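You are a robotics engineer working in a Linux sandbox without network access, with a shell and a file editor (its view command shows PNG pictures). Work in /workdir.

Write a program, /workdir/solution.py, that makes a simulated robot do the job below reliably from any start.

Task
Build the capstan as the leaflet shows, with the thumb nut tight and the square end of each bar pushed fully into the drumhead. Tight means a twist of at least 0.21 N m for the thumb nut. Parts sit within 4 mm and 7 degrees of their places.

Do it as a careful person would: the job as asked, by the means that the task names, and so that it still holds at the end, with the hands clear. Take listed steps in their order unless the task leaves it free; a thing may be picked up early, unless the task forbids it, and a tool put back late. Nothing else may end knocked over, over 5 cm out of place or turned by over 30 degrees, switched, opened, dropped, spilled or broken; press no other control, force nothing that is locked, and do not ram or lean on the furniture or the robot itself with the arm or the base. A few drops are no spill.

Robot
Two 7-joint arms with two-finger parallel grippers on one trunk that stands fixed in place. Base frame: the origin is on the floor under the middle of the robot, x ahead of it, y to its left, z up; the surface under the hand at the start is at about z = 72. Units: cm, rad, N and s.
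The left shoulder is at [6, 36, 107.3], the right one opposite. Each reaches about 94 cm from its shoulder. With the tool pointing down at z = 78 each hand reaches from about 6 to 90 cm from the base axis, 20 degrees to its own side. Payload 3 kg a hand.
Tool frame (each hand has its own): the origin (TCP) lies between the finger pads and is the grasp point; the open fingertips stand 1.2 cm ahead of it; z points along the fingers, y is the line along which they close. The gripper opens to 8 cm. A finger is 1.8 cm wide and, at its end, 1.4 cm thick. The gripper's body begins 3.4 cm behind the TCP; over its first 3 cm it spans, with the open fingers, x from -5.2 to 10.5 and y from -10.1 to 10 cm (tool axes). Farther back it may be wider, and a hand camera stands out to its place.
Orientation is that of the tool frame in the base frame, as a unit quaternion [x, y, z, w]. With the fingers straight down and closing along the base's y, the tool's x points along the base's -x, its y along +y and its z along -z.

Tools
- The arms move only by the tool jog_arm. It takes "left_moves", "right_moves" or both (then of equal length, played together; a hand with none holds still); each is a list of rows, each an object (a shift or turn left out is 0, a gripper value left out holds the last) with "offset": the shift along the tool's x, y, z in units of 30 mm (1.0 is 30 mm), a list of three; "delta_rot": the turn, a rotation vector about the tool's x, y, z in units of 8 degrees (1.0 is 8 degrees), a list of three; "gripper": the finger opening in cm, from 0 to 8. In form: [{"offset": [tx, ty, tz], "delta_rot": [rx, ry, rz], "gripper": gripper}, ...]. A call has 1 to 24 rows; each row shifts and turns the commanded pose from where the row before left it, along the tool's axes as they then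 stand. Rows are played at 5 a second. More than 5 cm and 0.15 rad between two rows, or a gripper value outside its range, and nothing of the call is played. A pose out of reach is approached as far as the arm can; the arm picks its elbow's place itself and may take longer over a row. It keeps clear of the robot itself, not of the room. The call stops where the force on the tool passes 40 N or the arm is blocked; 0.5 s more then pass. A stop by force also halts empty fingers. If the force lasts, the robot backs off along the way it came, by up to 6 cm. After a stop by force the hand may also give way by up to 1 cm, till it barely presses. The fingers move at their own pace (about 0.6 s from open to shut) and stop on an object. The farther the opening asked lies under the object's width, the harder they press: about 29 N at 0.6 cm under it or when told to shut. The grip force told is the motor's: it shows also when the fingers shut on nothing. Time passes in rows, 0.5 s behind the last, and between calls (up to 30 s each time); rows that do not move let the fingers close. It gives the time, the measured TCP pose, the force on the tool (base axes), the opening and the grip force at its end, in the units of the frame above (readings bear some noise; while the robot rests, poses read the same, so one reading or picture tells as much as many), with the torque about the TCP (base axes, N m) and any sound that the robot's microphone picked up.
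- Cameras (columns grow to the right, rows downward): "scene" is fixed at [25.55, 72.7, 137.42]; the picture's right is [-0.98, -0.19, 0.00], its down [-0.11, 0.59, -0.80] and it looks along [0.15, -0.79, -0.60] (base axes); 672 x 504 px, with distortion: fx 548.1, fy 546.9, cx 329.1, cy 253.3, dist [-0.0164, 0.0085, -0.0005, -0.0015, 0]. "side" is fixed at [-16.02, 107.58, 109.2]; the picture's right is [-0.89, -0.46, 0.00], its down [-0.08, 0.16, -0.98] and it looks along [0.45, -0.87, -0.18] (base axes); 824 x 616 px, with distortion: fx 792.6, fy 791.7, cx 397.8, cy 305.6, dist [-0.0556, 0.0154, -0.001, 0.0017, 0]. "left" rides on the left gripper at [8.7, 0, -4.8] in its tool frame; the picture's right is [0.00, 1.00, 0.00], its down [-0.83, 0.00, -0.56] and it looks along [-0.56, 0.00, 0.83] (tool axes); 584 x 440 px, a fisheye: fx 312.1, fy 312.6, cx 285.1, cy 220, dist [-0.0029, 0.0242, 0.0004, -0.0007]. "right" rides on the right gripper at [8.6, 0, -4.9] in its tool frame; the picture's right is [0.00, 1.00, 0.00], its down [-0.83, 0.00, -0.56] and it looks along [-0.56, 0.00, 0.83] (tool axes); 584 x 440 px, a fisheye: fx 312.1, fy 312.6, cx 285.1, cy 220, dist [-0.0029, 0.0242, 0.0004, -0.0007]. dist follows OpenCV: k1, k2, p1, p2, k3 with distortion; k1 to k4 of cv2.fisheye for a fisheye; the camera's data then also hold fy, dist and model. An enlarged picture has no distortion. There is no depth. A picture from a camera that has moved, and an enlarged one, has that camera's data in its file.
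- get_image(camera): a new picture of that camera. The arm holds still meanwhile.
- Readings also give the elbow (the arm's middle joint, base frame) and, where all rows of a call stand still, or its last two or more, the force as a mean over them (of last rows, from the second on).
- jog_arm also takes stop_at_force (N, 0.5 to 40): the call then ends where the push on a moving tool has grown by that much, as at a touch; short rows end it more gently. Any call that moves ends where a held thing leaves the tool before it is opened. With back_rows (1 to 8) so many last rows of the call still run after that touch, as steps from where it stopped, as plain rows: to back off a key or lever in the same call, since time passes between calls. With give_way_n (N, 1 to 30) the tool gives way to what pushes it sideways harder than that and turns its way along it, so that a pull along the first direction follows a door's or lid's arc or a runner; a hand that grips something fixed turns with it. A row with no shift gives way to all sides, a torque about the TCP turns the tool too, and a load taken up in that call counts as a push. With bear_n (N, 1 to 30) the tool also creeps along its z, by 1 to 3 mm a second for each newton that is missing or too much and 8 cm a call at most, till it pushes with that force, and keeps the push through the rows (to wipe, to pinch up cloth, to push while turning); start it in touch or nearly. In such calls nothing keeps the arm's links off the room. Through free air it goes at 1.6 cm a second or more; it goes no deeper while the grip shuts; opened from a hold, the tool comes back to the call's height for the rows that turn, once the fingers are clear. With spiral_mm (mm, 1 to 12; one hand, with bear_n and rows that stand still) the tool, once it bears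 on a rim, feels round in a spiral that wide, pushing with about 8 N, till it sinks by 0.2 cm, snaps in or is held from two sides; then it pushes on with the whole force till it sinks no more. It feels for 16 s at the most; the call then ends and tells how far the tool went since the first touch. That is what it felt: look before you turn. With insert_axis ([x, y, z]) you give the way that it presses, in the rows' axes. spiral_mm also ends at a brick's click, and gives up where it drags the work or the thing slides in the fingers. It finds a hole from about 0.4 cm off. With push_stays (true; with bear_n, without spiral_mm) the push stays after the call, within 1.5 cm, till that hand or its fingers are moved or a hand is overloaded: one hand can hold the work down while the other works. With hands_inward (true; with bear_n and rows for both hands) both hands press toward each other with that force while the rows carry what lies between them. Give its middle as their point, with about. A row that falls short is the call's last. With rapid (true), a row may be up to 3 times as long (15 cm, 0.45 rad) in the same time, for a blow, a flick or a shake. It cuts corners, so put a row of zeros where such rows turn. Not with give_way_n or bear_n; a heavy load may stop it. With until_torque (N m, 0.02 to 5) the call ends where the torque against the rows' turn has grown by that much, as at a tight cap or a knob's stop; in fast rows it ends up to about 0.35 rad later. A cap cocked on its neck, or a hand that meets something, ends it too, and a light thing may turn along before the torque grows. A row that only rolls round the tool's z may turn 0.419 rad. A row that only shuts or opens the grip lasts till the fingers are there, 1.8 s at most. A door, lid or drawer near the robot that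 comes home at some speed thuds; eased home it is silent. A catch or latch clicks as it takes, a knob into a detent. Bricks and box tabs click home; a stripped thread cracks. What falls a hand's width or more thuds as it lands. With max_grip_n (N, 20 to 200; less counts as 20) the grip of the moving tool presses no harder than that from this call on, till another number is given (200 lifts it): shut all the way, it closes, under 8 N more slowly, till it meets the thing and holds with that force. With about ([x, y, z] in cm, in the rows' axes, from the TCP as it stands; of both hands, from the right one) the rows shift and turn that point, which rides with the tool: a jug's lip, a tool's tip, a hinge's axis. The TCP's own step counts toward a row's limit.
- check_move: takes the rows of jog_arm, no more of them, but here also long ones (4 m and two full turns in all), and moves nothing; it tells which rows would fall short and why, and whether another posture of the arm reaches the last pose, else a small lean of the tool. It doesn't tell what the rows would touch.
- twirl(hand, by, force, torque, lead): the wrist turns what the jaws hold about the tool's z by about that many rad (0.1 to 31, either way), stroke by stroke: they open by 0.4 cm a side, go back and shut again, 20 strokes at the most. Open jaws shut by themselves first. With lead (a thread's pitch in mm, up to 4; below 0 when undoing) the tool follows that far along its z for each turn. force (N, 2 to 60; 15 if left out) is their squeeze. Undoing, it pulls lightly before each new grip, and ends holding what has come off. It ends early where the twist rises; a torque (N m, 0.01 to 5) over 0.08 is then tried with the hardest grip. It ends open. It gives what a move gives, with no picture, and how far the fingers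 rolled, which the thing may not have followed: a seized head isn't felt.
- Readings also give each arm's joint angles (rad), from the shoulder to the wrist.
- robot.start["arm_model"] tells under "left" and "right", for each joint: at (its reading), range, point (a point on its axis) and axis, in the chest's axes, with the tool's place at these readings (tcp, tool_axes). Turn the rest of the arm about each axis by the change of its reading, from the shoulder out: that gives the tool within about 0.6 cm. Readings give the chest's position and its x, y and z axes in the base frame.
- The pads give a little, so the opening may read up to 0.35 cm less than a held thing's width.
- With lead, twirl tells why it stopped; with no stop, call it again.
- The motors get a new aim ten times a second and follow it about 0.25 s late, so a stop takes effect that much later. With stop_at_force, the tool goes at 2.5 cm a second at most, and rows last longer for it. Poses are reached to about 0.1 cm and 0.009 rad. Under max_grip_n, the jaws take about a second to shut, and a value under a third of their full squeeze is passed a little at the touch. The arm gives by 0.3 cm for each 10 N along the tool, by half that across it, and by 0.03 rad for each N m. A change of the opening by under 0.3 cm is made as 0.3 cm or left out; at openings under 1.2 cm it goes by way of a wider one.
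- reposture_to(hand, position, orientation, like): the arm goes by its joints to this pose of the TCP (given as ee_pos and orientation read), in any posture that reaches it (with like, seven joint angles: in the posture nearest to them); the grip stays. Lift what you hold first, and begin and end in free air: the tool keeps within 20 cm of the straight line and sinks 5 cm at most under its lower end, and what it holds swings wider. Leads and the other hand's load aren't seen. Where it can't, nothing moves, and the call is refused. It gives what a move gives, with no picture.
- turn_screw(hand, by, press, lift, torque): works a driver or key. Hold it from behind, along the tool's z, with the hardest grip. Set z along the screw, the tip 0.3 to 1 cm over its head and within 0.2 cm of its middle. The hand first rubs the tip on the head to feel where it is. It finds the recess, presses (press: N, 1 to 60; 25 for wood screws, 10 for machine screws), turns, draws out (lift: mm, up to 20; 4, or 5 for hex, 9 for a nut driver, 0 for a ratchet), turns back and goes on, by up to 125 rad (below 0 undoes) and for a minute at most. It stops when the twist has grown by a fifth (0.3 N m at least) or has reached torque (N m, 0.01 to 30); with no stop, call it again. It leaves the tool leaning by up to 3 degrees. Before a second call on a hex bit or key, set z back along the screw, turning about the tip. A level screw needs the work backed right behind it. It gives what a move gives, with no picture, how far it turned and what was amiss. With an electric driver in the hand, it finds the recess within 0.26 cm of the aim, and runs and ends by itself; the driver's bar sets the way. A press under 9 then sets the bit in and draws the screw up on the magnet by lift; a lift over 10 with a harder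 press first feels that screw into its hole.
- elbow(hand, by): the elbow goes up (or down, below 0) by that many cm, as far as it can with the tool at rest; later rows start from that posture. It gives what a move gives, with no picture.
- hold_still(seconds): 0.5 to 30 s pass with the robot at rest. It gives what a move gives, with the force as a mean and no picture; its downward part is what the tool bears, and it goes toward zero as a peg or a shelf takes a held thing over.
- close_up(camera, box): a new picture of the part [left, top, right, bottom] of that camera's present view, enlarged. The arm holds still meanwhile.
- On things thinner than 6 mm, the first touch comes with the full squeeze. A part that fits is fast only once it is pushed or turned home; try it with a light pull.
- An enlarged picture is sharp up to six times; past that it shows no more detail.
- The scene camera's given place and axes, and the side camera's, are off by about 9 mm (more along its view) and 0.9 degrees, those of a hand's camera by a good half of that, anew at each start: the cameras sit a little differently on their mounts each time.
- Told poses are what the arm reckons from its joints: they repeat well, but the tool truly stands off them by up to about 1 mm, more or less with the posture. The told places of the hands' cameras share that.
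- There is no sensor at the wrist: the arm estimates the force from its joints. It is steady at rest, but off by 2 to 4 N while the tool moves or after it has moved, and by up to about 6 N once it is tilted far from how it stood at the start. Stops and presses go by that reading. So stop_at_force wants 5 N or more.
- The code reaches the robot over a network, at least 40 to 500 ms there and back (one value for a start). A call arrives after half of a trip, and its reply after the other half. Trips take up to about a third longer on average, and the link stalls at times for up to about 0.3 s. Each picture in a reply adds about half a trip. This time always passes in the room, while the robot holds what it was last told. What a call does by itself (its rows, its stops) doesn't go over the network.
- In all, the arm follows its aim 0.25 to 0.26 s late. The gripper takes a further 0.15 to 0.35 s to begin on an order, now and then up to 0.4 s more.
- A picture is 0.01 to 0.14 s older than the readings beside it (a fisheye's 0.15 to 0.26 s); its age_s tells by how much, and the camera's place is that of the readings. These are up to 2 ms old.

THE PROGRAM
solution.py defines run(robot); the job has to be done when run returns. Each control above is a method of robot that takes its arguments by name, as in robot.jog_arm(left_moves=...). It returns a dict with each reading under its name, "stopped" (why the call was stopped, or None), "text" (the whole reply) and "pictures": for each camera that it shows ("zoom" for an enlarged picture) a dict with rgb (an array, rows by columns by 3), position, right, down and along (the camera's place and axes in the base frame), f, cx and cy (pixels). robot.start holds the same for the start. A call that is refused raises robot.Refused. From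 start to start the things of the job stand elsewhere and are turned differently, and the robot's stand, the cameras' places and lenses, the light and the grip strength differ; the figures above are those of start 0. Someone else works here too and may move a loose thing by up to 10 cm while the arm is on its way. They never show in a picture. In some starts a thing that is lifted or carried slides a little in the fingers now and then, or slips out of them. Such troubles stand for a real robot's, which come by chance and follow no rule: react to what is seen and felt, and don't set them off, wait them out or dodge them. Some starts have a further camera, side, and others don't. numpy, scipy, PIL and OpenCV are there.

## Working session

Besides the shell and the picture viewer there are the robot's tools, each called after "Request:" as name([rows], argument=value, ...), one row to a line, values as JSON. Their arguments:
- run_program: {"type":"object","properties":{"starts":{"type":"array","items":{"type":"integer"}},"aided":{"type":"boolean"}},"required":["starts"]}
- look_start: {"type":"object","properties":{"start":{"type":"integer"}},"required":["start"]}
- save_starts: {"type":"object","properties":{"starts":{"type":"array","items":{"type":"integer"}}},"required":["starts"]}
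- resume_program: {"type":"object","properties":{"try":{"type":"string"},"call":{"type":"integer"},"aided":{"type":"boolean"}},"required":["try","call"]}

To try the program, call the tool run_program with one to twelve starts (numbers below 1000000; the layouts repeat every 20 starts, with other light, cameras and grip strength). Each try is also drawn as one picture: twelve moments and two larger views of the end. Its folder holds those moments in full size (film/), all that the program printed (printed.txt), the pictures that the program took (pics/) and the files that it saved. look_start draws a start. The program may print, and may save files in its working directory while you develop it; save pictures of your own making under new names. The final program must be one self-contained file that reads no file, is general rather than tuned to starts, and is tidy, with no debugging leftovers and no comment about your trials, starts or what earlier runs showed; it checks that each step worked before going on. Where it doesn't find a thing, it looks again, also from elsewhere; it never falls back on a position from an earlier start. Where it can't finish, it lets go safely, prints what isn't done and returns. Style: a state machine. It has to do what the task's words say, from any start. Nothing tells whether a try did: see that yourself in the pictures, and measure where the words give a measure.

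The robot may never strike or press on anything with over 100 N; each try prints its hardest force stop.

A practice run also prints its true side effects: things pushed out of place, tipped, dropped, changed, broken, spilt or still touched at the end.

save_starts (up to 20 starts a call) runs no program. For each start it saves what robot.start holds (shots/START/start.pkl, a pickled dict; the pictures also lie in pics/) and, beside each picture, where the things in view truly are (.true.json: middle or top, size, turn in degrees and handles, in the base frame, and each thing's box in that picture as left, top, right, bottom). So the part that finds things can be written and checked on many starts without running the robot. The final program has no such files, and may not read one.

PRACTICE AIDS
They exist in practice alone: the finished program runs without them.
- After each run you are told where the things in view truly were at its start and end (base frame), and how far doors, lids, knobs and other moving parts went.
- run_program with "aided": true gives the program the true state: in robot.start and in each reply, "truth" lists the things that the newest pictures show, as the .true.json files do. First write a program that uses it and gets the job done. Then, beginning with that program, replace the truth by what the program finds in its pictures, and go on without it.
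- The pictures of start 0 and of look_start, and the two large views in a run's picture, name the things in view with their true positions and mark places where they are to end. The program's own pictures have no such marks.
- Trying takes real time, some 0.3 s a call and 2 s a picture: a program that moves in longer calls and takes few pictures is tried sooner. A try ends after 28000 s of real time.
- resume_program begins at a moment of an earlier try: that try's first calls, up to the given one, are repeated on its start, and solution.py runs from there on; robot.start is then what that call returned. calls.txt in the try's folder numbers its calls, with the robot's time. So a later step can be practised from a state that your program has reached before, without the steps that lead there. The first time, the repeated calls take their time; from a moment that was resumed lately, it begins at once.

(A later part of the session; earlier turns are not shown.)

View /workdir/m1.png

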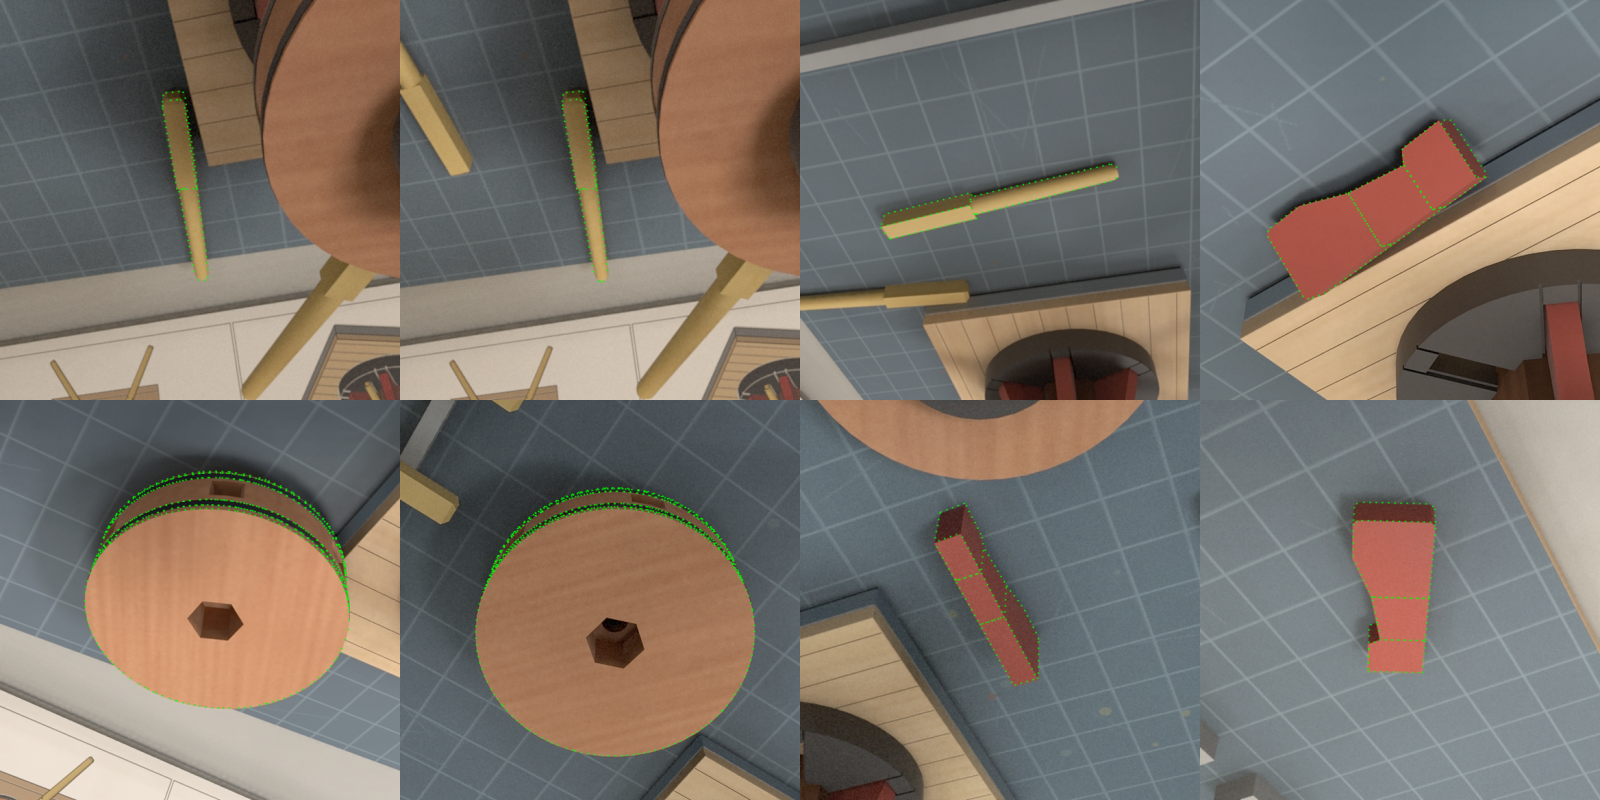

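```bash
cd /workdir; wc -l src/*.py; ls dev runs | head -120
```

```text
  270 src/a_geometry.py
  160 src/b_fit.py
   66 src/c_parts.py
  215 src/d_search.py
  263 src/e_hand.py
  224 src/f_bench.py
  244 src/g_grips.py
  520 src/h_job.py
 1962 total
dev:
D0left.pkl
D0right.pkl
base0.py
build.sh
drops.py
dv.py
e_hand_old.py
g_job_old.py
h_job_old2.py
holds.py
hooks.py
kin.py
mont.py
res.py
shapefit.py
skip.py
slips.py
src_031
sub.py
t1.py
t10.py
t11.py
t12.py
t13.py
t14.py
t15.py
t16.py
t17.py
t18.py
t19.py
t2.py
t20.py
t21.py
t22.py
t23.py
t24.py
t25.py
t26.py
t27.py
t28.py
t29.py
t3.py
t30.py
t31.py
t32.py
t33.py
t34.py
t35.py
t36.py
t37.py
t38.py
t39.py
t4.py
t40.py
t41.py
t42.py
t5.py
t6.py
t7.py
t8.py
t9.py
x1.py
x2.py
x3.py

runs:
002_start0
003_start0
004_start0
005_start0
006_start0
007_start0
008_start19
008_start4
008_start9
009_start0
010_start0
011_start0
012_start0
013_start0
014_start0
015_start0
016_start0
017_start0
018_start0
019_start0
020_start0
021_start0
022_start0
023_start0
024_start1
025_start19
025_start2
026_start13
026_start19
026_start3
026_start4
026_start5
026_start8
027_start19
028_start19
029_start20
029_start21
029_start22
029_start25
029_start27
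029_start39
030_start20
031_start20
031_start23
031_start24
031_start25
031_start26
031_start27
031_start28
031_start29
031_start30
031_start31
031_start32
```

```bash
cd /workdir; cat src/a_geometry.py src/e_hand.py
```

```text
from copy import copy
from enum import Enum, auto
from functools import cached_property, lru_cache

import cv2
import numpy as np
from scipy import ndimage
from scipy.optimize import least_squares, linear_sum_assignment
from scipy.spatial import ConvexHull, cKDTree
from scipy.spatial.transform import Rotation

# ----------------------------------------------------------------------------
# Poses (4 x 4 matrices, cm) and cameras
# ----------------------------------------------------------------------------

X, Y, Z = np.eye(3)


def pose(position=(0, 0, 0), rotation=None):
    matrix = np.eye(4)
    matrix[:3, 3] = position
    if rotation is not None:
        matrix[:3, :3] = rotation
    return matrix


def shift(x=0.0, y=0.0, z=0.0):
    return pose((x, y, z))


def turn(axis, degrees):
    return pose(rotation=Rotation.from_rotvec(np.radians(degrees) * axis).as_matrix())


def twist(step):
    """The pose given by a shift (cm) and a rotation vector (rad)."""
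    return pose(step[:3], Rotation.from_rotvec(step[3:]).as_matrix())


def untwist(matrix):
    return np.r_[matrix[:3, 3], Rotation.from_matrix(matrix[:3, :3]).as_rotvec()]


def inverse(matrix):
    return np.linalg.inv(matrix)


def carry(matrix, points):
    return np.asarray(points, float) @ matrix[:3, :3].T + matrix[:3, 3]


def unit(vectors):
    vectors = np.asarray(vectors, float)
    return vectors / np.maximum(np.linalg.norm(vectors, axis=-1, keepdims=True), 1e-12)


def wrap(degrees, period=360.0):
    return (degrees + period / 2) % period - period / 2


def heading(vector):
    return np.degrees(np.arctan2(vector[1], vector[0]))


def angle_between(a, b):
    return np.degrees(np.arccos(np.clip(unit(a) @ unit(b), -1, 1)))


def turn_between(a, b):
    return np.degrees(np.linalg.norm(untwist(inverse(a) @ b)[3:]))


def frame(position, z_axis, x_hint):
    """A pose with the given z axis and its x axis as near to x_hint as may be."""
    z_axis = unit(z_axis)
    y_axis = unit(np.cross(z_axis, x_hint))
    return pose(position, np.column_stack([np.cross(y_axis, z_axis), y_axis, z_axis]))


class View:
    """A picture with its lens and the place of its camera."""

    def __init__(self, picture):
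        self.rgb = np.asarray(picture["rgb"], np.float32)
        self.height, self.width = self.rgb.shape[:2]
        axes = np.column_stack([picture["right"], picture["down"], picture["along"]])
        self.pose = pose(picture["position"], Rotation.from_matrix(axes).as_matrix())
        self.focal = np.array([picture["f"], picture.get("fy", picture["f"])], float)
        self.centre = np.array([picture["cx"], picture["cy"]], float)
        self.fisheye = picture.get("model") == "fisheye"
        self.dist = np.array(picture.get("dist", np.zeros(5)), float)
        self.smooth = cv2.GaussianBlur(self.rgb, (0, 0), 0.8)

    @property
    def eye(self):
        return self.pose[:3, 3]

    def lens(self, q):
        """Pixels of points given in the camera's own frame."""
        k = self.dist
        if self.fisheye:
            r = np.maximum(np.hypot(q[..., 0], q[..., 1]), 1e-9)
            a = np.arctan2(r, q[..., 2])
            bent = a * (1 + k[0] * a**2 + k[1] * a**4 + k[2] * a**6 + k[3] * a**8)
            return q[..., :2] * (bent / r)[..., None] * self.focal + self.centre
        flat = q[..., :2] / np.maximum(q[..., 2:], 1e-3)
        if k.any():
            x, y = flat[..., 0], flat[..., 1]
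            r2 = np.minimum(x * x + y * y, 2.0)
            gain = 1 + k[0] * r2 + k[1] * r2**2 + k[4] * r2**3
            flat = np.stack([x * gain + 2 * k[2] * x * y + k[3] * (r2 + 2 * x * x),
                             y * gain + 2 * k[3] * x * y + k[2] * (r2 + 2 * y * y)], -1)
        return flat * self.focal + self.centre

    def project(self, points):
        return self.lens(carry(inverse(self.pose), points))

    def rays(self, pixels):
        """Unit directions in the base frame through the given pixels."""
        pixels = np.asarray(pixels, float)
        flat = (pixels - self.centre) / self.focal
        for _ in range(8 if self.dist.any() else 1):
            if self.fisheye:
                a = np.linalg.norm(flat, axis=-1, keepdims=True)
                q = np.concatenate([flat * np.sinc(a / np.pi), np.cos(a)], -1)
            else:
                q = np.concatenate([flat, np.ones_like(flat[..., :1])], -1)
            flat = flat + (pixels - self.lens(q)) / self.focal
        return unit(q) @ self.pose[:3, :3].T

    def on_level(self, pixels, z):
        """Where the rays through the pixels meet the level plane at height z."""
        rays = self.rays(pixels)
        return self.eye + rays * ((z - self.eye[2]) / np.minimum(rays[..., 2:], -1e-3))

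    def shows(self, pixels, margin=2):
        return ((pixels[..., 0] >= margin) & (pixels[..., 0] < self.width - margin)
                & (pixels[..., 1] >= margin) & (pixels[..., 1] < self.height - margin))

    def colours(self, pixels):
        flat = pixels.reshape(-1, 2).T[::-1]
        planes = [ndimage.map_coordinates(self.smooth[..., c], flat, order=1, mode="nearest")
                  for c in range(3)]
        return np.stack(planes, -1).reshape(pixels.shape[:-1] + (3,))


# ----------------------------------------------------------------------------
# Shapes: unions of convex solids
# ----------------------------------------------------------------------------

class Solid:
    """A convex solid of one material."""

    def __init__(self, points, material):
        self.points = np.asarray(points, float)
        self.material = material
        hull = ConvexHull(self.points)
        self.planes, face = np.unique(np.round(hull.equations, 5) + 0.0, axis=0, return_inverse=True)
        face = face.ravel()
        edges = [(*np.delete(corners, k), face[i], face[j])
                 for i, (corners, neighbours) in enumerate(zip(hull.simplices, hull.neighbors))
                 for k, j in enumerate(neighbours) if j > i and face[i] != face[j]]
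        self.edges = np.array(edges)
        self.middle = self.points.mean(0)
        self.radius = np.linalg.norm(self.points - self.middle, axis=1).max()

    @cached_property
    def wire(self):
        """Points along the edges, about half a centimetre apart."""
        ends = self.points[self.edges[:, :2]]
        points = np.concatenate([np.linspace(a, b, int(2 * np.linalg.norm(b - a)) + 2) for a, b in ends])
        return points[np.unique(np.round(points / 0.3), axis=0, return_index=True)[1]]

    def distance(self, points):
        """Roughly how far the nearest of the points is outside the solid; below 0 inside."""
        return np.min(np.max(points @ self.planes[:, :3].T + self.planes[:, 3], axis=1))

    def hit(self, eye, rays):
        """Distance along each ray to the solid (inf where it misses) and the face that it meets."""
        distance, face = np.full(len(rays), np.inf), np.zeros(len(rays), int)
        offset = self.middle - eye
        near = offset @ offset - (rays @ offset) ** 2 < self.radius**2
        if near.any():
            slope = rays[near] @ self.planes[:, :3].T
            gap = self.planes[:, :3] @ eye + self.planes[:, 3]
            reach = -gap / np.where(np.abs(slope) < 1e-9, 1e-9, slope)
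            entries = np.where(slope <= -1e-9, reach, -np.inf)
            enter, leave = entries.max(1), np.where(slope > -1e-9, reach, np.inf).min(1)
            distance[near], face[near] = np.where((enter < leave) & (enter > 0), enter, np.inf), entries.argmax(1)
        return distance, face

    def outline(self, eye, up, spacing):
        """Points, spacing (rad) apart, and tangents of the outline seen from eye and of the top's creases."""
        front = (self.planes[:, :3] @ eye + self.planes[:, 3] > 0)[self.edges[:, 2:]]
        rise = (self.planes[:, :3] @ up)[self.edges[:, 2:]]
        rim = self.edges[(front.sum(1) == 1) | (front.all(1) & (np.ptp(rise, axis=1) > 0.42))]
        start = self.points[rim[:, 0]]
        span = self.points[rim[:, 1]] - start
        seen = np.linalg.norm(unit(start + span - eye) - unit(start - eye), axis=1)
        ends = np.cumsum(seen)
        marks = np.arange(spacing / 2, ends[-1], spacing) if len(rim) else np.zeros(0)
        which = np.searchsorted(ends, marks)
        share = 1 - (ends[which] - marks) / seen[which]
        near, far = (np.linalg.norm(end[which] - eye, axis=1) for end in (start, start + span))
        share = share * near / (share * near + (1 - share) * far)
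        return start[which] + span[which] * share[:, None], unit(span[which])


def box(xs, ys, zs, material):
    return Solid([(x, y, z) for x in xs for y in ys for z in zs], material)


def lathe(profile, material, sides=48, phase=0.0, place=np.eye(4)):
    """A convex solid round the z axis from (radius, height) pairs."""
    angles = np.radians(phase + np.arange(sides) * 360 / sides)
    points = [(r * np.cos(a), r * np.sin(a), z) for r, z in profile for a in angles]
    return Solid(carry(place, points), material)


def slab(profile, thickness, material):
    """A convex plate in the x-z plane from its (x, z) corners."""
    return Solid([(x, y, z) for x, z in profile for y in (-thickness / 2, thickness / 2)], material)


class Body:
    """A shape at a pose."""

    def __init__(self, shape, place):
        self.shape, self.pose = shape, place

    @property
    def position(self):
        return self.pose[:3, 3]

    @property
    def points(self):
        return carry(self.pose, np.concatenate([solid.points for solid in self.shape]))

    @property
    def middle(self):
        points = np.concatenate([solid.points for solid in self.shape])
        return carry(self.pose, (points.min(0) + points.max(0)) / 2)


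def cast(bodies, eye, rays):
    """For the first surface on each ray: distance, material, index of its body and how far it faces up."""
    distance, rise = np.full(len(rays), np.inf), np.ones(len(rays))
    material, owner = np.full(len(rays), "mat", object), np.full(len(rays), -1)
    for index, body in enumerate(bodies):
        own_eye, own_rays = carry(inverse(body.pose), eye), rays @ body.pose[:3, :3]
        for solid in body.shape:
            reach, face = solid.hit(own_eye, own_rays)
            nearer = reach < distance
            distance[nearer], material[nearer], owner[nearer] = reach[nearer], solid.material, index
            rise[nearer] = solid.planes[face[nearer], :3] @ body.pose[2, :3]
    return distance, material, owner, rise


def clearance(body, others, enough=1.0):
    """The least gap between the body and the others, if it is under enough."""
    least = enough
    for other in others:
        there = inverse(other.pose) @ body.pose
        for own in body.shape:
            middle = carry(there, own.middle)
            for solid in other.shape:
                if solid.distance(middle[None]) < own.radius + least:
                    least = min(least, solid.distance(carry(there, own.wire)),
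                                own.distance(carry(inverse(there), solid.wire)))
    return least


# ----------------------------------------------------------------------------
# The arms and hands
# ----------------------------------------------------------------------------

DOWN = np.diag([-1.0, 1.0, -1.0, 1.0])
OUT_OF_REACH = 1000.0
FREE_LEVEL = MAT_LEVEL + 15.0

# Lengths of a row (cm): among the things on the bench, and above them.
CAREFUL, BRISK = 1.0, 4.5


class Trouble(Exception):
    """A step did not go as planned."""


def stance(position, yaw, tilt=0.0):
    """A tool pose with the fingers down; its camera stands out opposite to yaw and rises with tilt."""
    return pose(position) @ turn(Z, yaw) @ turn(Y, tilt) @ DOWN


def yaw_of(tool):
    return heading(tool[:3, 1]) - 90


class Arm:
    """The joints of one arm: what it can reach, and in which posture."""

    def __init__(self, start, side):
        model = start["arm_model"][side]
        self.sign = 1 if side == "left" else -1
        self.zero, self.points, self.axes = (np.array(model[key], float) for key in ("at", "point", "axis"))
        self.limits = np.array(model["range"]).T + [[0.1], [-0.1]]
        self.home = pose(model["tcp"], np.array(model["tool_axes"]).T)
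        self.chest = pose(start["chest position"], np.array(start["chest axes"]).T)
        self.shoulder = carry(self.chest, self.points[0])

    def chain(self, joints):
        """The tool's pose, and a point on each joint's axis with that axis."""
        link, points, axes = self.chest, [], []
        for point, axis, angle in zip(self.points, self.axes, joints - self.zero):
            points.append(carry(link, point))
            axes.append(link[:3, :3] @ axis)
            rotation = cv2.Rodrigues(axis * angle)[0]
            link = link @ pose(point - rotation @ point, rotation)
        return link @ self.home, np.array(points), np.array(axes)

    def bearing(self, point):
        return heading(point - self.shoulder)

    def stretch(self, tool):
        """The least distance from shoulder to wrist for a tool pose; the straight arm has 71.9."""
        x, y, z = carry(inverse(tool), self.shoulder)
        return np.hypot(np.hypot(x, y) - 8.8, z + 20.7)

    def posture(self, tool):
        """Joint angles for a tool pose, with the elbow upright or else leaning inward; None if there are none."""
        if not 21.8 < self.stretch(tool) < 71.0:
            return None

        def misses(joints, weight):
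            there = self.chain(joints)[0]
            turned = cv2.Rodrigues(there[:3, :3] @ tool[:3, :3].T)[0].ravel()
            return np.r_[(there - tool)[:3, 3], 30 * turned, weight * joints[2]]

        def slopes(joints, weight):
            there, points, axes = self.chain(joints)
            return np.vstack([np.cross(axes, there[:3, 3] - points).T, 30 * axes.T, weight * np.eye(7)[2]])

        bearing = self.bearing(tool[:3, 3])
        roll = wrap(self.sign * (yaw_of(tool) - bearing) + 23) - 23
        joints = np.clip(np.radians([-self.sign * bearing, 15, 0, 115, 0, 45, roll]), *self.limits)
        for weight in (1.0, 0.2):
            result = least_squares(misses, joints, slopes, self.limits, ftol=1e-4, max_nfev=40, args=(weight,))
            joints = result.x
            if np.linalg.norm(result.fun[:6]) < 0.1:
                return joints
        return None

    def strain(self, tool, obstacles=()):
        """Near 0 for an easy pose; grows as the arm straightens, folds up or leans."""
        joints = self.posture(tool)
        if joints is None:
            return OUT_OF_REACH
        _, points, _ = self.chain(joints)
        if points[5, 2] < MAT_LEVEL + 11 or clearance(Body(WRIST, pose(points[5])), obstacles) < 1:
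            return OUT_OF_REACH
        across = unit(np.cross(points[1] - points[3], points[5] - points[3]))
        stretch = self.stretch(tool)
        return np.exp((stretch - 68.0) / 2) + np.exp((22.0 - stretch) / 2) + 2 * across[2] ** 2


class Hand:
    """One arm with its gripper, its camera and the part that it holds."""

    def __init__(self, robot, readings, side):
        self.robot, self.readings, self.side = robot, readings, side
        self.arm = Arm(robot.start, side)
        self.aim = self.pose
        self.lens = View(robot.start["pictures"][side])
        self.mount = inverse(self.pose) @ self.lens.pose
        self.corner = stance((34, 36 * self.arm.sign, 106), 0)
        self.white = self.load = self.grip = None
        self.doubt = 0.0

    def reading(self, name):
        return np.array(self.readings[f"{self.side}_{name}"], float)

    @property
    def pose(self):
        return pose(self.reading("ee_pos"), Rotation.from_quat(self.reading("orientation")).as_matrix())

    @property
    def opening(self):
        return float(self.reading("grip_width"))

    @property
    def fingers(self):
        return Body(finger_shape(round(max(self.opening, 0.1), 1)), self.pose)

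    @property
    def held(self):
        """The part in the fingers, in the base frame; load has it in the tool frame."""
        return Body(self.load.shape, self.pose @ self.load.pose)

    def reluctance(self, point):
        """Grows near the corner in which the other hand waits, and when this hand has just failed."""
        return self.doubt + np.exp((16 - np.linalg.norm(point[:2] - self.corner[:2, 3] * (1, -1))) / 3)

    def room(self, tool, opening, obstacles):
        """The least gap that the gripper and its camera would leave at a pose."""
        return min(clearance(Body(finger_shape(round(opening, 1)) + PALM, tool), obstacles),
                   clearance(Body([CAMERA], tool @ self.mount), obstacles))

    def lowest(self, tool, opening=None):
        """The height of the lowest point of the gripper at a pose: with its load, or else empty at an opening."""
        fingers = self.fingers.shape if opening is None else finger_shape(round(opening, 1))
        points = [carry(self.mount, CAMERA.points), *(solid.points for solid in fingers + PALM)]
        if self.load and opening is None:
            points.append(self.load.points)
        return carry(tool, np.concatenate(points))[:, 2].min()

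    def call(self, control, **arguments):
        """Use a control that moves this hand; tells why it stopped early, if it did."""
        try:
            reply = getattr(self.robot, control)(**arguments)
        except self.robot.Refused as refusal:
            return f"refused: {refusal}"
        self.readings.update(reply)
        self.aim = self.pose
        if self.load and self.opening < self.grip.width - 0.35:
            self.load = None
            raise Trouble(f"the part has slipped out of the {self.side} hand")
        return reply["stopped"]

    def path(self, goals, step):
        """Poses from the present aim through the goals, no further apart than one row may be."""
        poses = [self.aim]
        for goal in goals:
            start = poses[-1]
            way = untwist(inverse(start) @ goal)
            count = np.ceil(max(np.linalg.norm(way[:3]) / step, np.linalg.norm(way[3:]) / min(0.14, step / 10), 1e-3))
            poses += [start @ twist(way * share) for share in np.arange(1, count + 1) / count]
        return poses

    def play(self, poses, opening=None, **options):
        """Lead the tool through the poses; tells why it stopped early, if it did."""
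        steps = [untwist(inverse(a) @ b) for a, b in zip(poses, poses[1:])]
        rows = [{"offset": (s[:3] / 3).tolist(), "delta_rot": (np.degrees(s[3:]) / 8).tolist()} for s in steps]
        if opening is not None:
            rows[0]["gripper"] = float(min(opening, 8.0))
        stopped = None
        for first in range(0, len(rows), 24):
            stopped = stopped or self.call("jog_arm", **{f"{self.side}_moves": rows[first:first + 24]}, **options)
        miss = untwist(inverse(poses[-1]) @ self.pose)
        if not stopped and "bear_n" not in options and np.linalg.norm(miss[:3]) < 0.6:
            self.aim = poses[-1] @ twist(0.25 * miss)
        return stopped

    def arrive(self, goal, stopped):
        if stopped:
            raise Trouble(f"the {self.side} hand was stopped: {stopped}")
        if np.linalg.norm((self.pose - goal)[:3, 3]) > 1.0 or turn_between(self.pose, goal) > 4:
            raise Trouble(f"the {self.side} hand falls short of its goal")

    def go(self, *goals, step=CAREFUL, opening=None):
        """Move in straight lines, by step in each row."""
        poses = self.path(goals, step)
        self.arrive(goals[-1], self.play(poses + poses[-1:], opening))

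    def swing(self, goal, floor, splits=4):
        """Move by the joints into a chosen posture, in stages wherever the hand would sag under floor."""
        start, end = self.reading("joint angles"), self.arm.posture(goal)
        if end is None:
            raise Trouble(f"the {self.side} hand cannot reach its goal")
        passed = [self.arm.chain(joints)[0] for joints in np.linspace(start, end, 11)]
        if not splits or min(map(self.lowest, passed)) > floor:
            stopped = self.call("reposture_to", hand=self.side, position=goal[:3, 3].tolist(),
                                orientation=Rotation.from_matrix(goal[:3, :3]).as_quat().tolist(), like=end.tolist())
            if not str(stopped).startswith("refused"):
                return self.arrive(goal, stopped)
            if not splits or turn_between(self.aim, goal) < 45:
                return self.go(goal, step=BRISK / 2)
        halfway = stance((self.aim + goal)[:3, 3] / 2, yaw_of(passed[5]))
        self.swing(self.over(halfway, floor + 2), floor, splits - 1)
        self.swing(goal, floor, splits - 1)

    def over(self, tool, level):
        """The pose raised till all that hangs from the arm is above level, and kept well within reach."""
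        raised = shift(z=max(0.0, level - self.lowest(tool))) @ tool
        outward = unit((raised[:3, 3] - self.arm.shoulder) * (1, 1, 0))
        stretch = self.arm.stretch(raised)
        return pose(outward * (np.clip(stretch, 23.5, 69.5) - stretch)) @ raised

    def travel(self, goal, opening=None):
        """Rise above all that stands on the bench, go across and come down to the goal."""
        start, end = self.over(self.aim, FREE_LEVEL), self.over(goal, FREE_LEVEL)
        if turn_between(start, end) < 20 and np.linalg.norm((end - start)[:3, 3]) < 12:
            self.go(start, end, step=BRISK, opening=opening)
        else:
            if not np.allclose(start, self.aim, atol=0.2) or abs((opening or self.opening) - self.opening) > 0.4:
                self.go(start, step=BRISK, opening=opening)
            self.swing(end, FREE_LEVEL - 1.3)
        if not np.allclose(end, goal, atol=0.2):
            self.go(goal)

    def feel(self, goal, force, step=0.5):
        """Move until the goal is reached or the push has grown by force; true at a touch."""
        return bool(self.play(self.path([goal], step), stop_at_force=force))

    def set_fingers(self, opening):
        self.play([self.aim] * 3, opening)

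    def park(self):
        if np.linalg.norm((self.pose - self.corner)[:3, 3]) > 2:
            self.travel(self.corner)

    def camera_stance(self, point, yaw, tilt, distance):
        """The tool pose from which the camera has the point in its middle at that distance."""
        tool = stance((0, 0, 0), yaw, tilt)
        return pose(point - carry(tool @ self.mount, distance * Z)) @ tool

    def look(self, points=None):
        """A picture from the hand's camera, enlarged to just show the points if there are any."""
        if points is None:
            picture = self.robot.get_image(camera=self.side)["pictures"][self.side]
        else:
            pixels = self.lens.lens(carry(inverse(self.pose @ self.mount), points))
            size = np.array([self.lens.width, self.lens.height]) - 1
            low, high = np.clip(pixels.min(0), 0, size), np.clip(pixels.max(0), 0, size)
            half = np.clip(np.max(high - low) / 2 + 8, 40, size / 2)
            middle = np.clip((low + high) / 2, half, size - half)
            window = [int(value) for value in (*(middle - half), *(middle + half))]
            picture = self.robot.close_up(camera=self.side, box=window)["pictures"]["zoom"]
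        view = View(picture)
        view.tool, view.fingers = self.pose, self.fingers
        view.pose = view.tool @ self.mount
        if self.white is None:
            self.white = mat_hue(view)
        view.white = self.white
        return view
```

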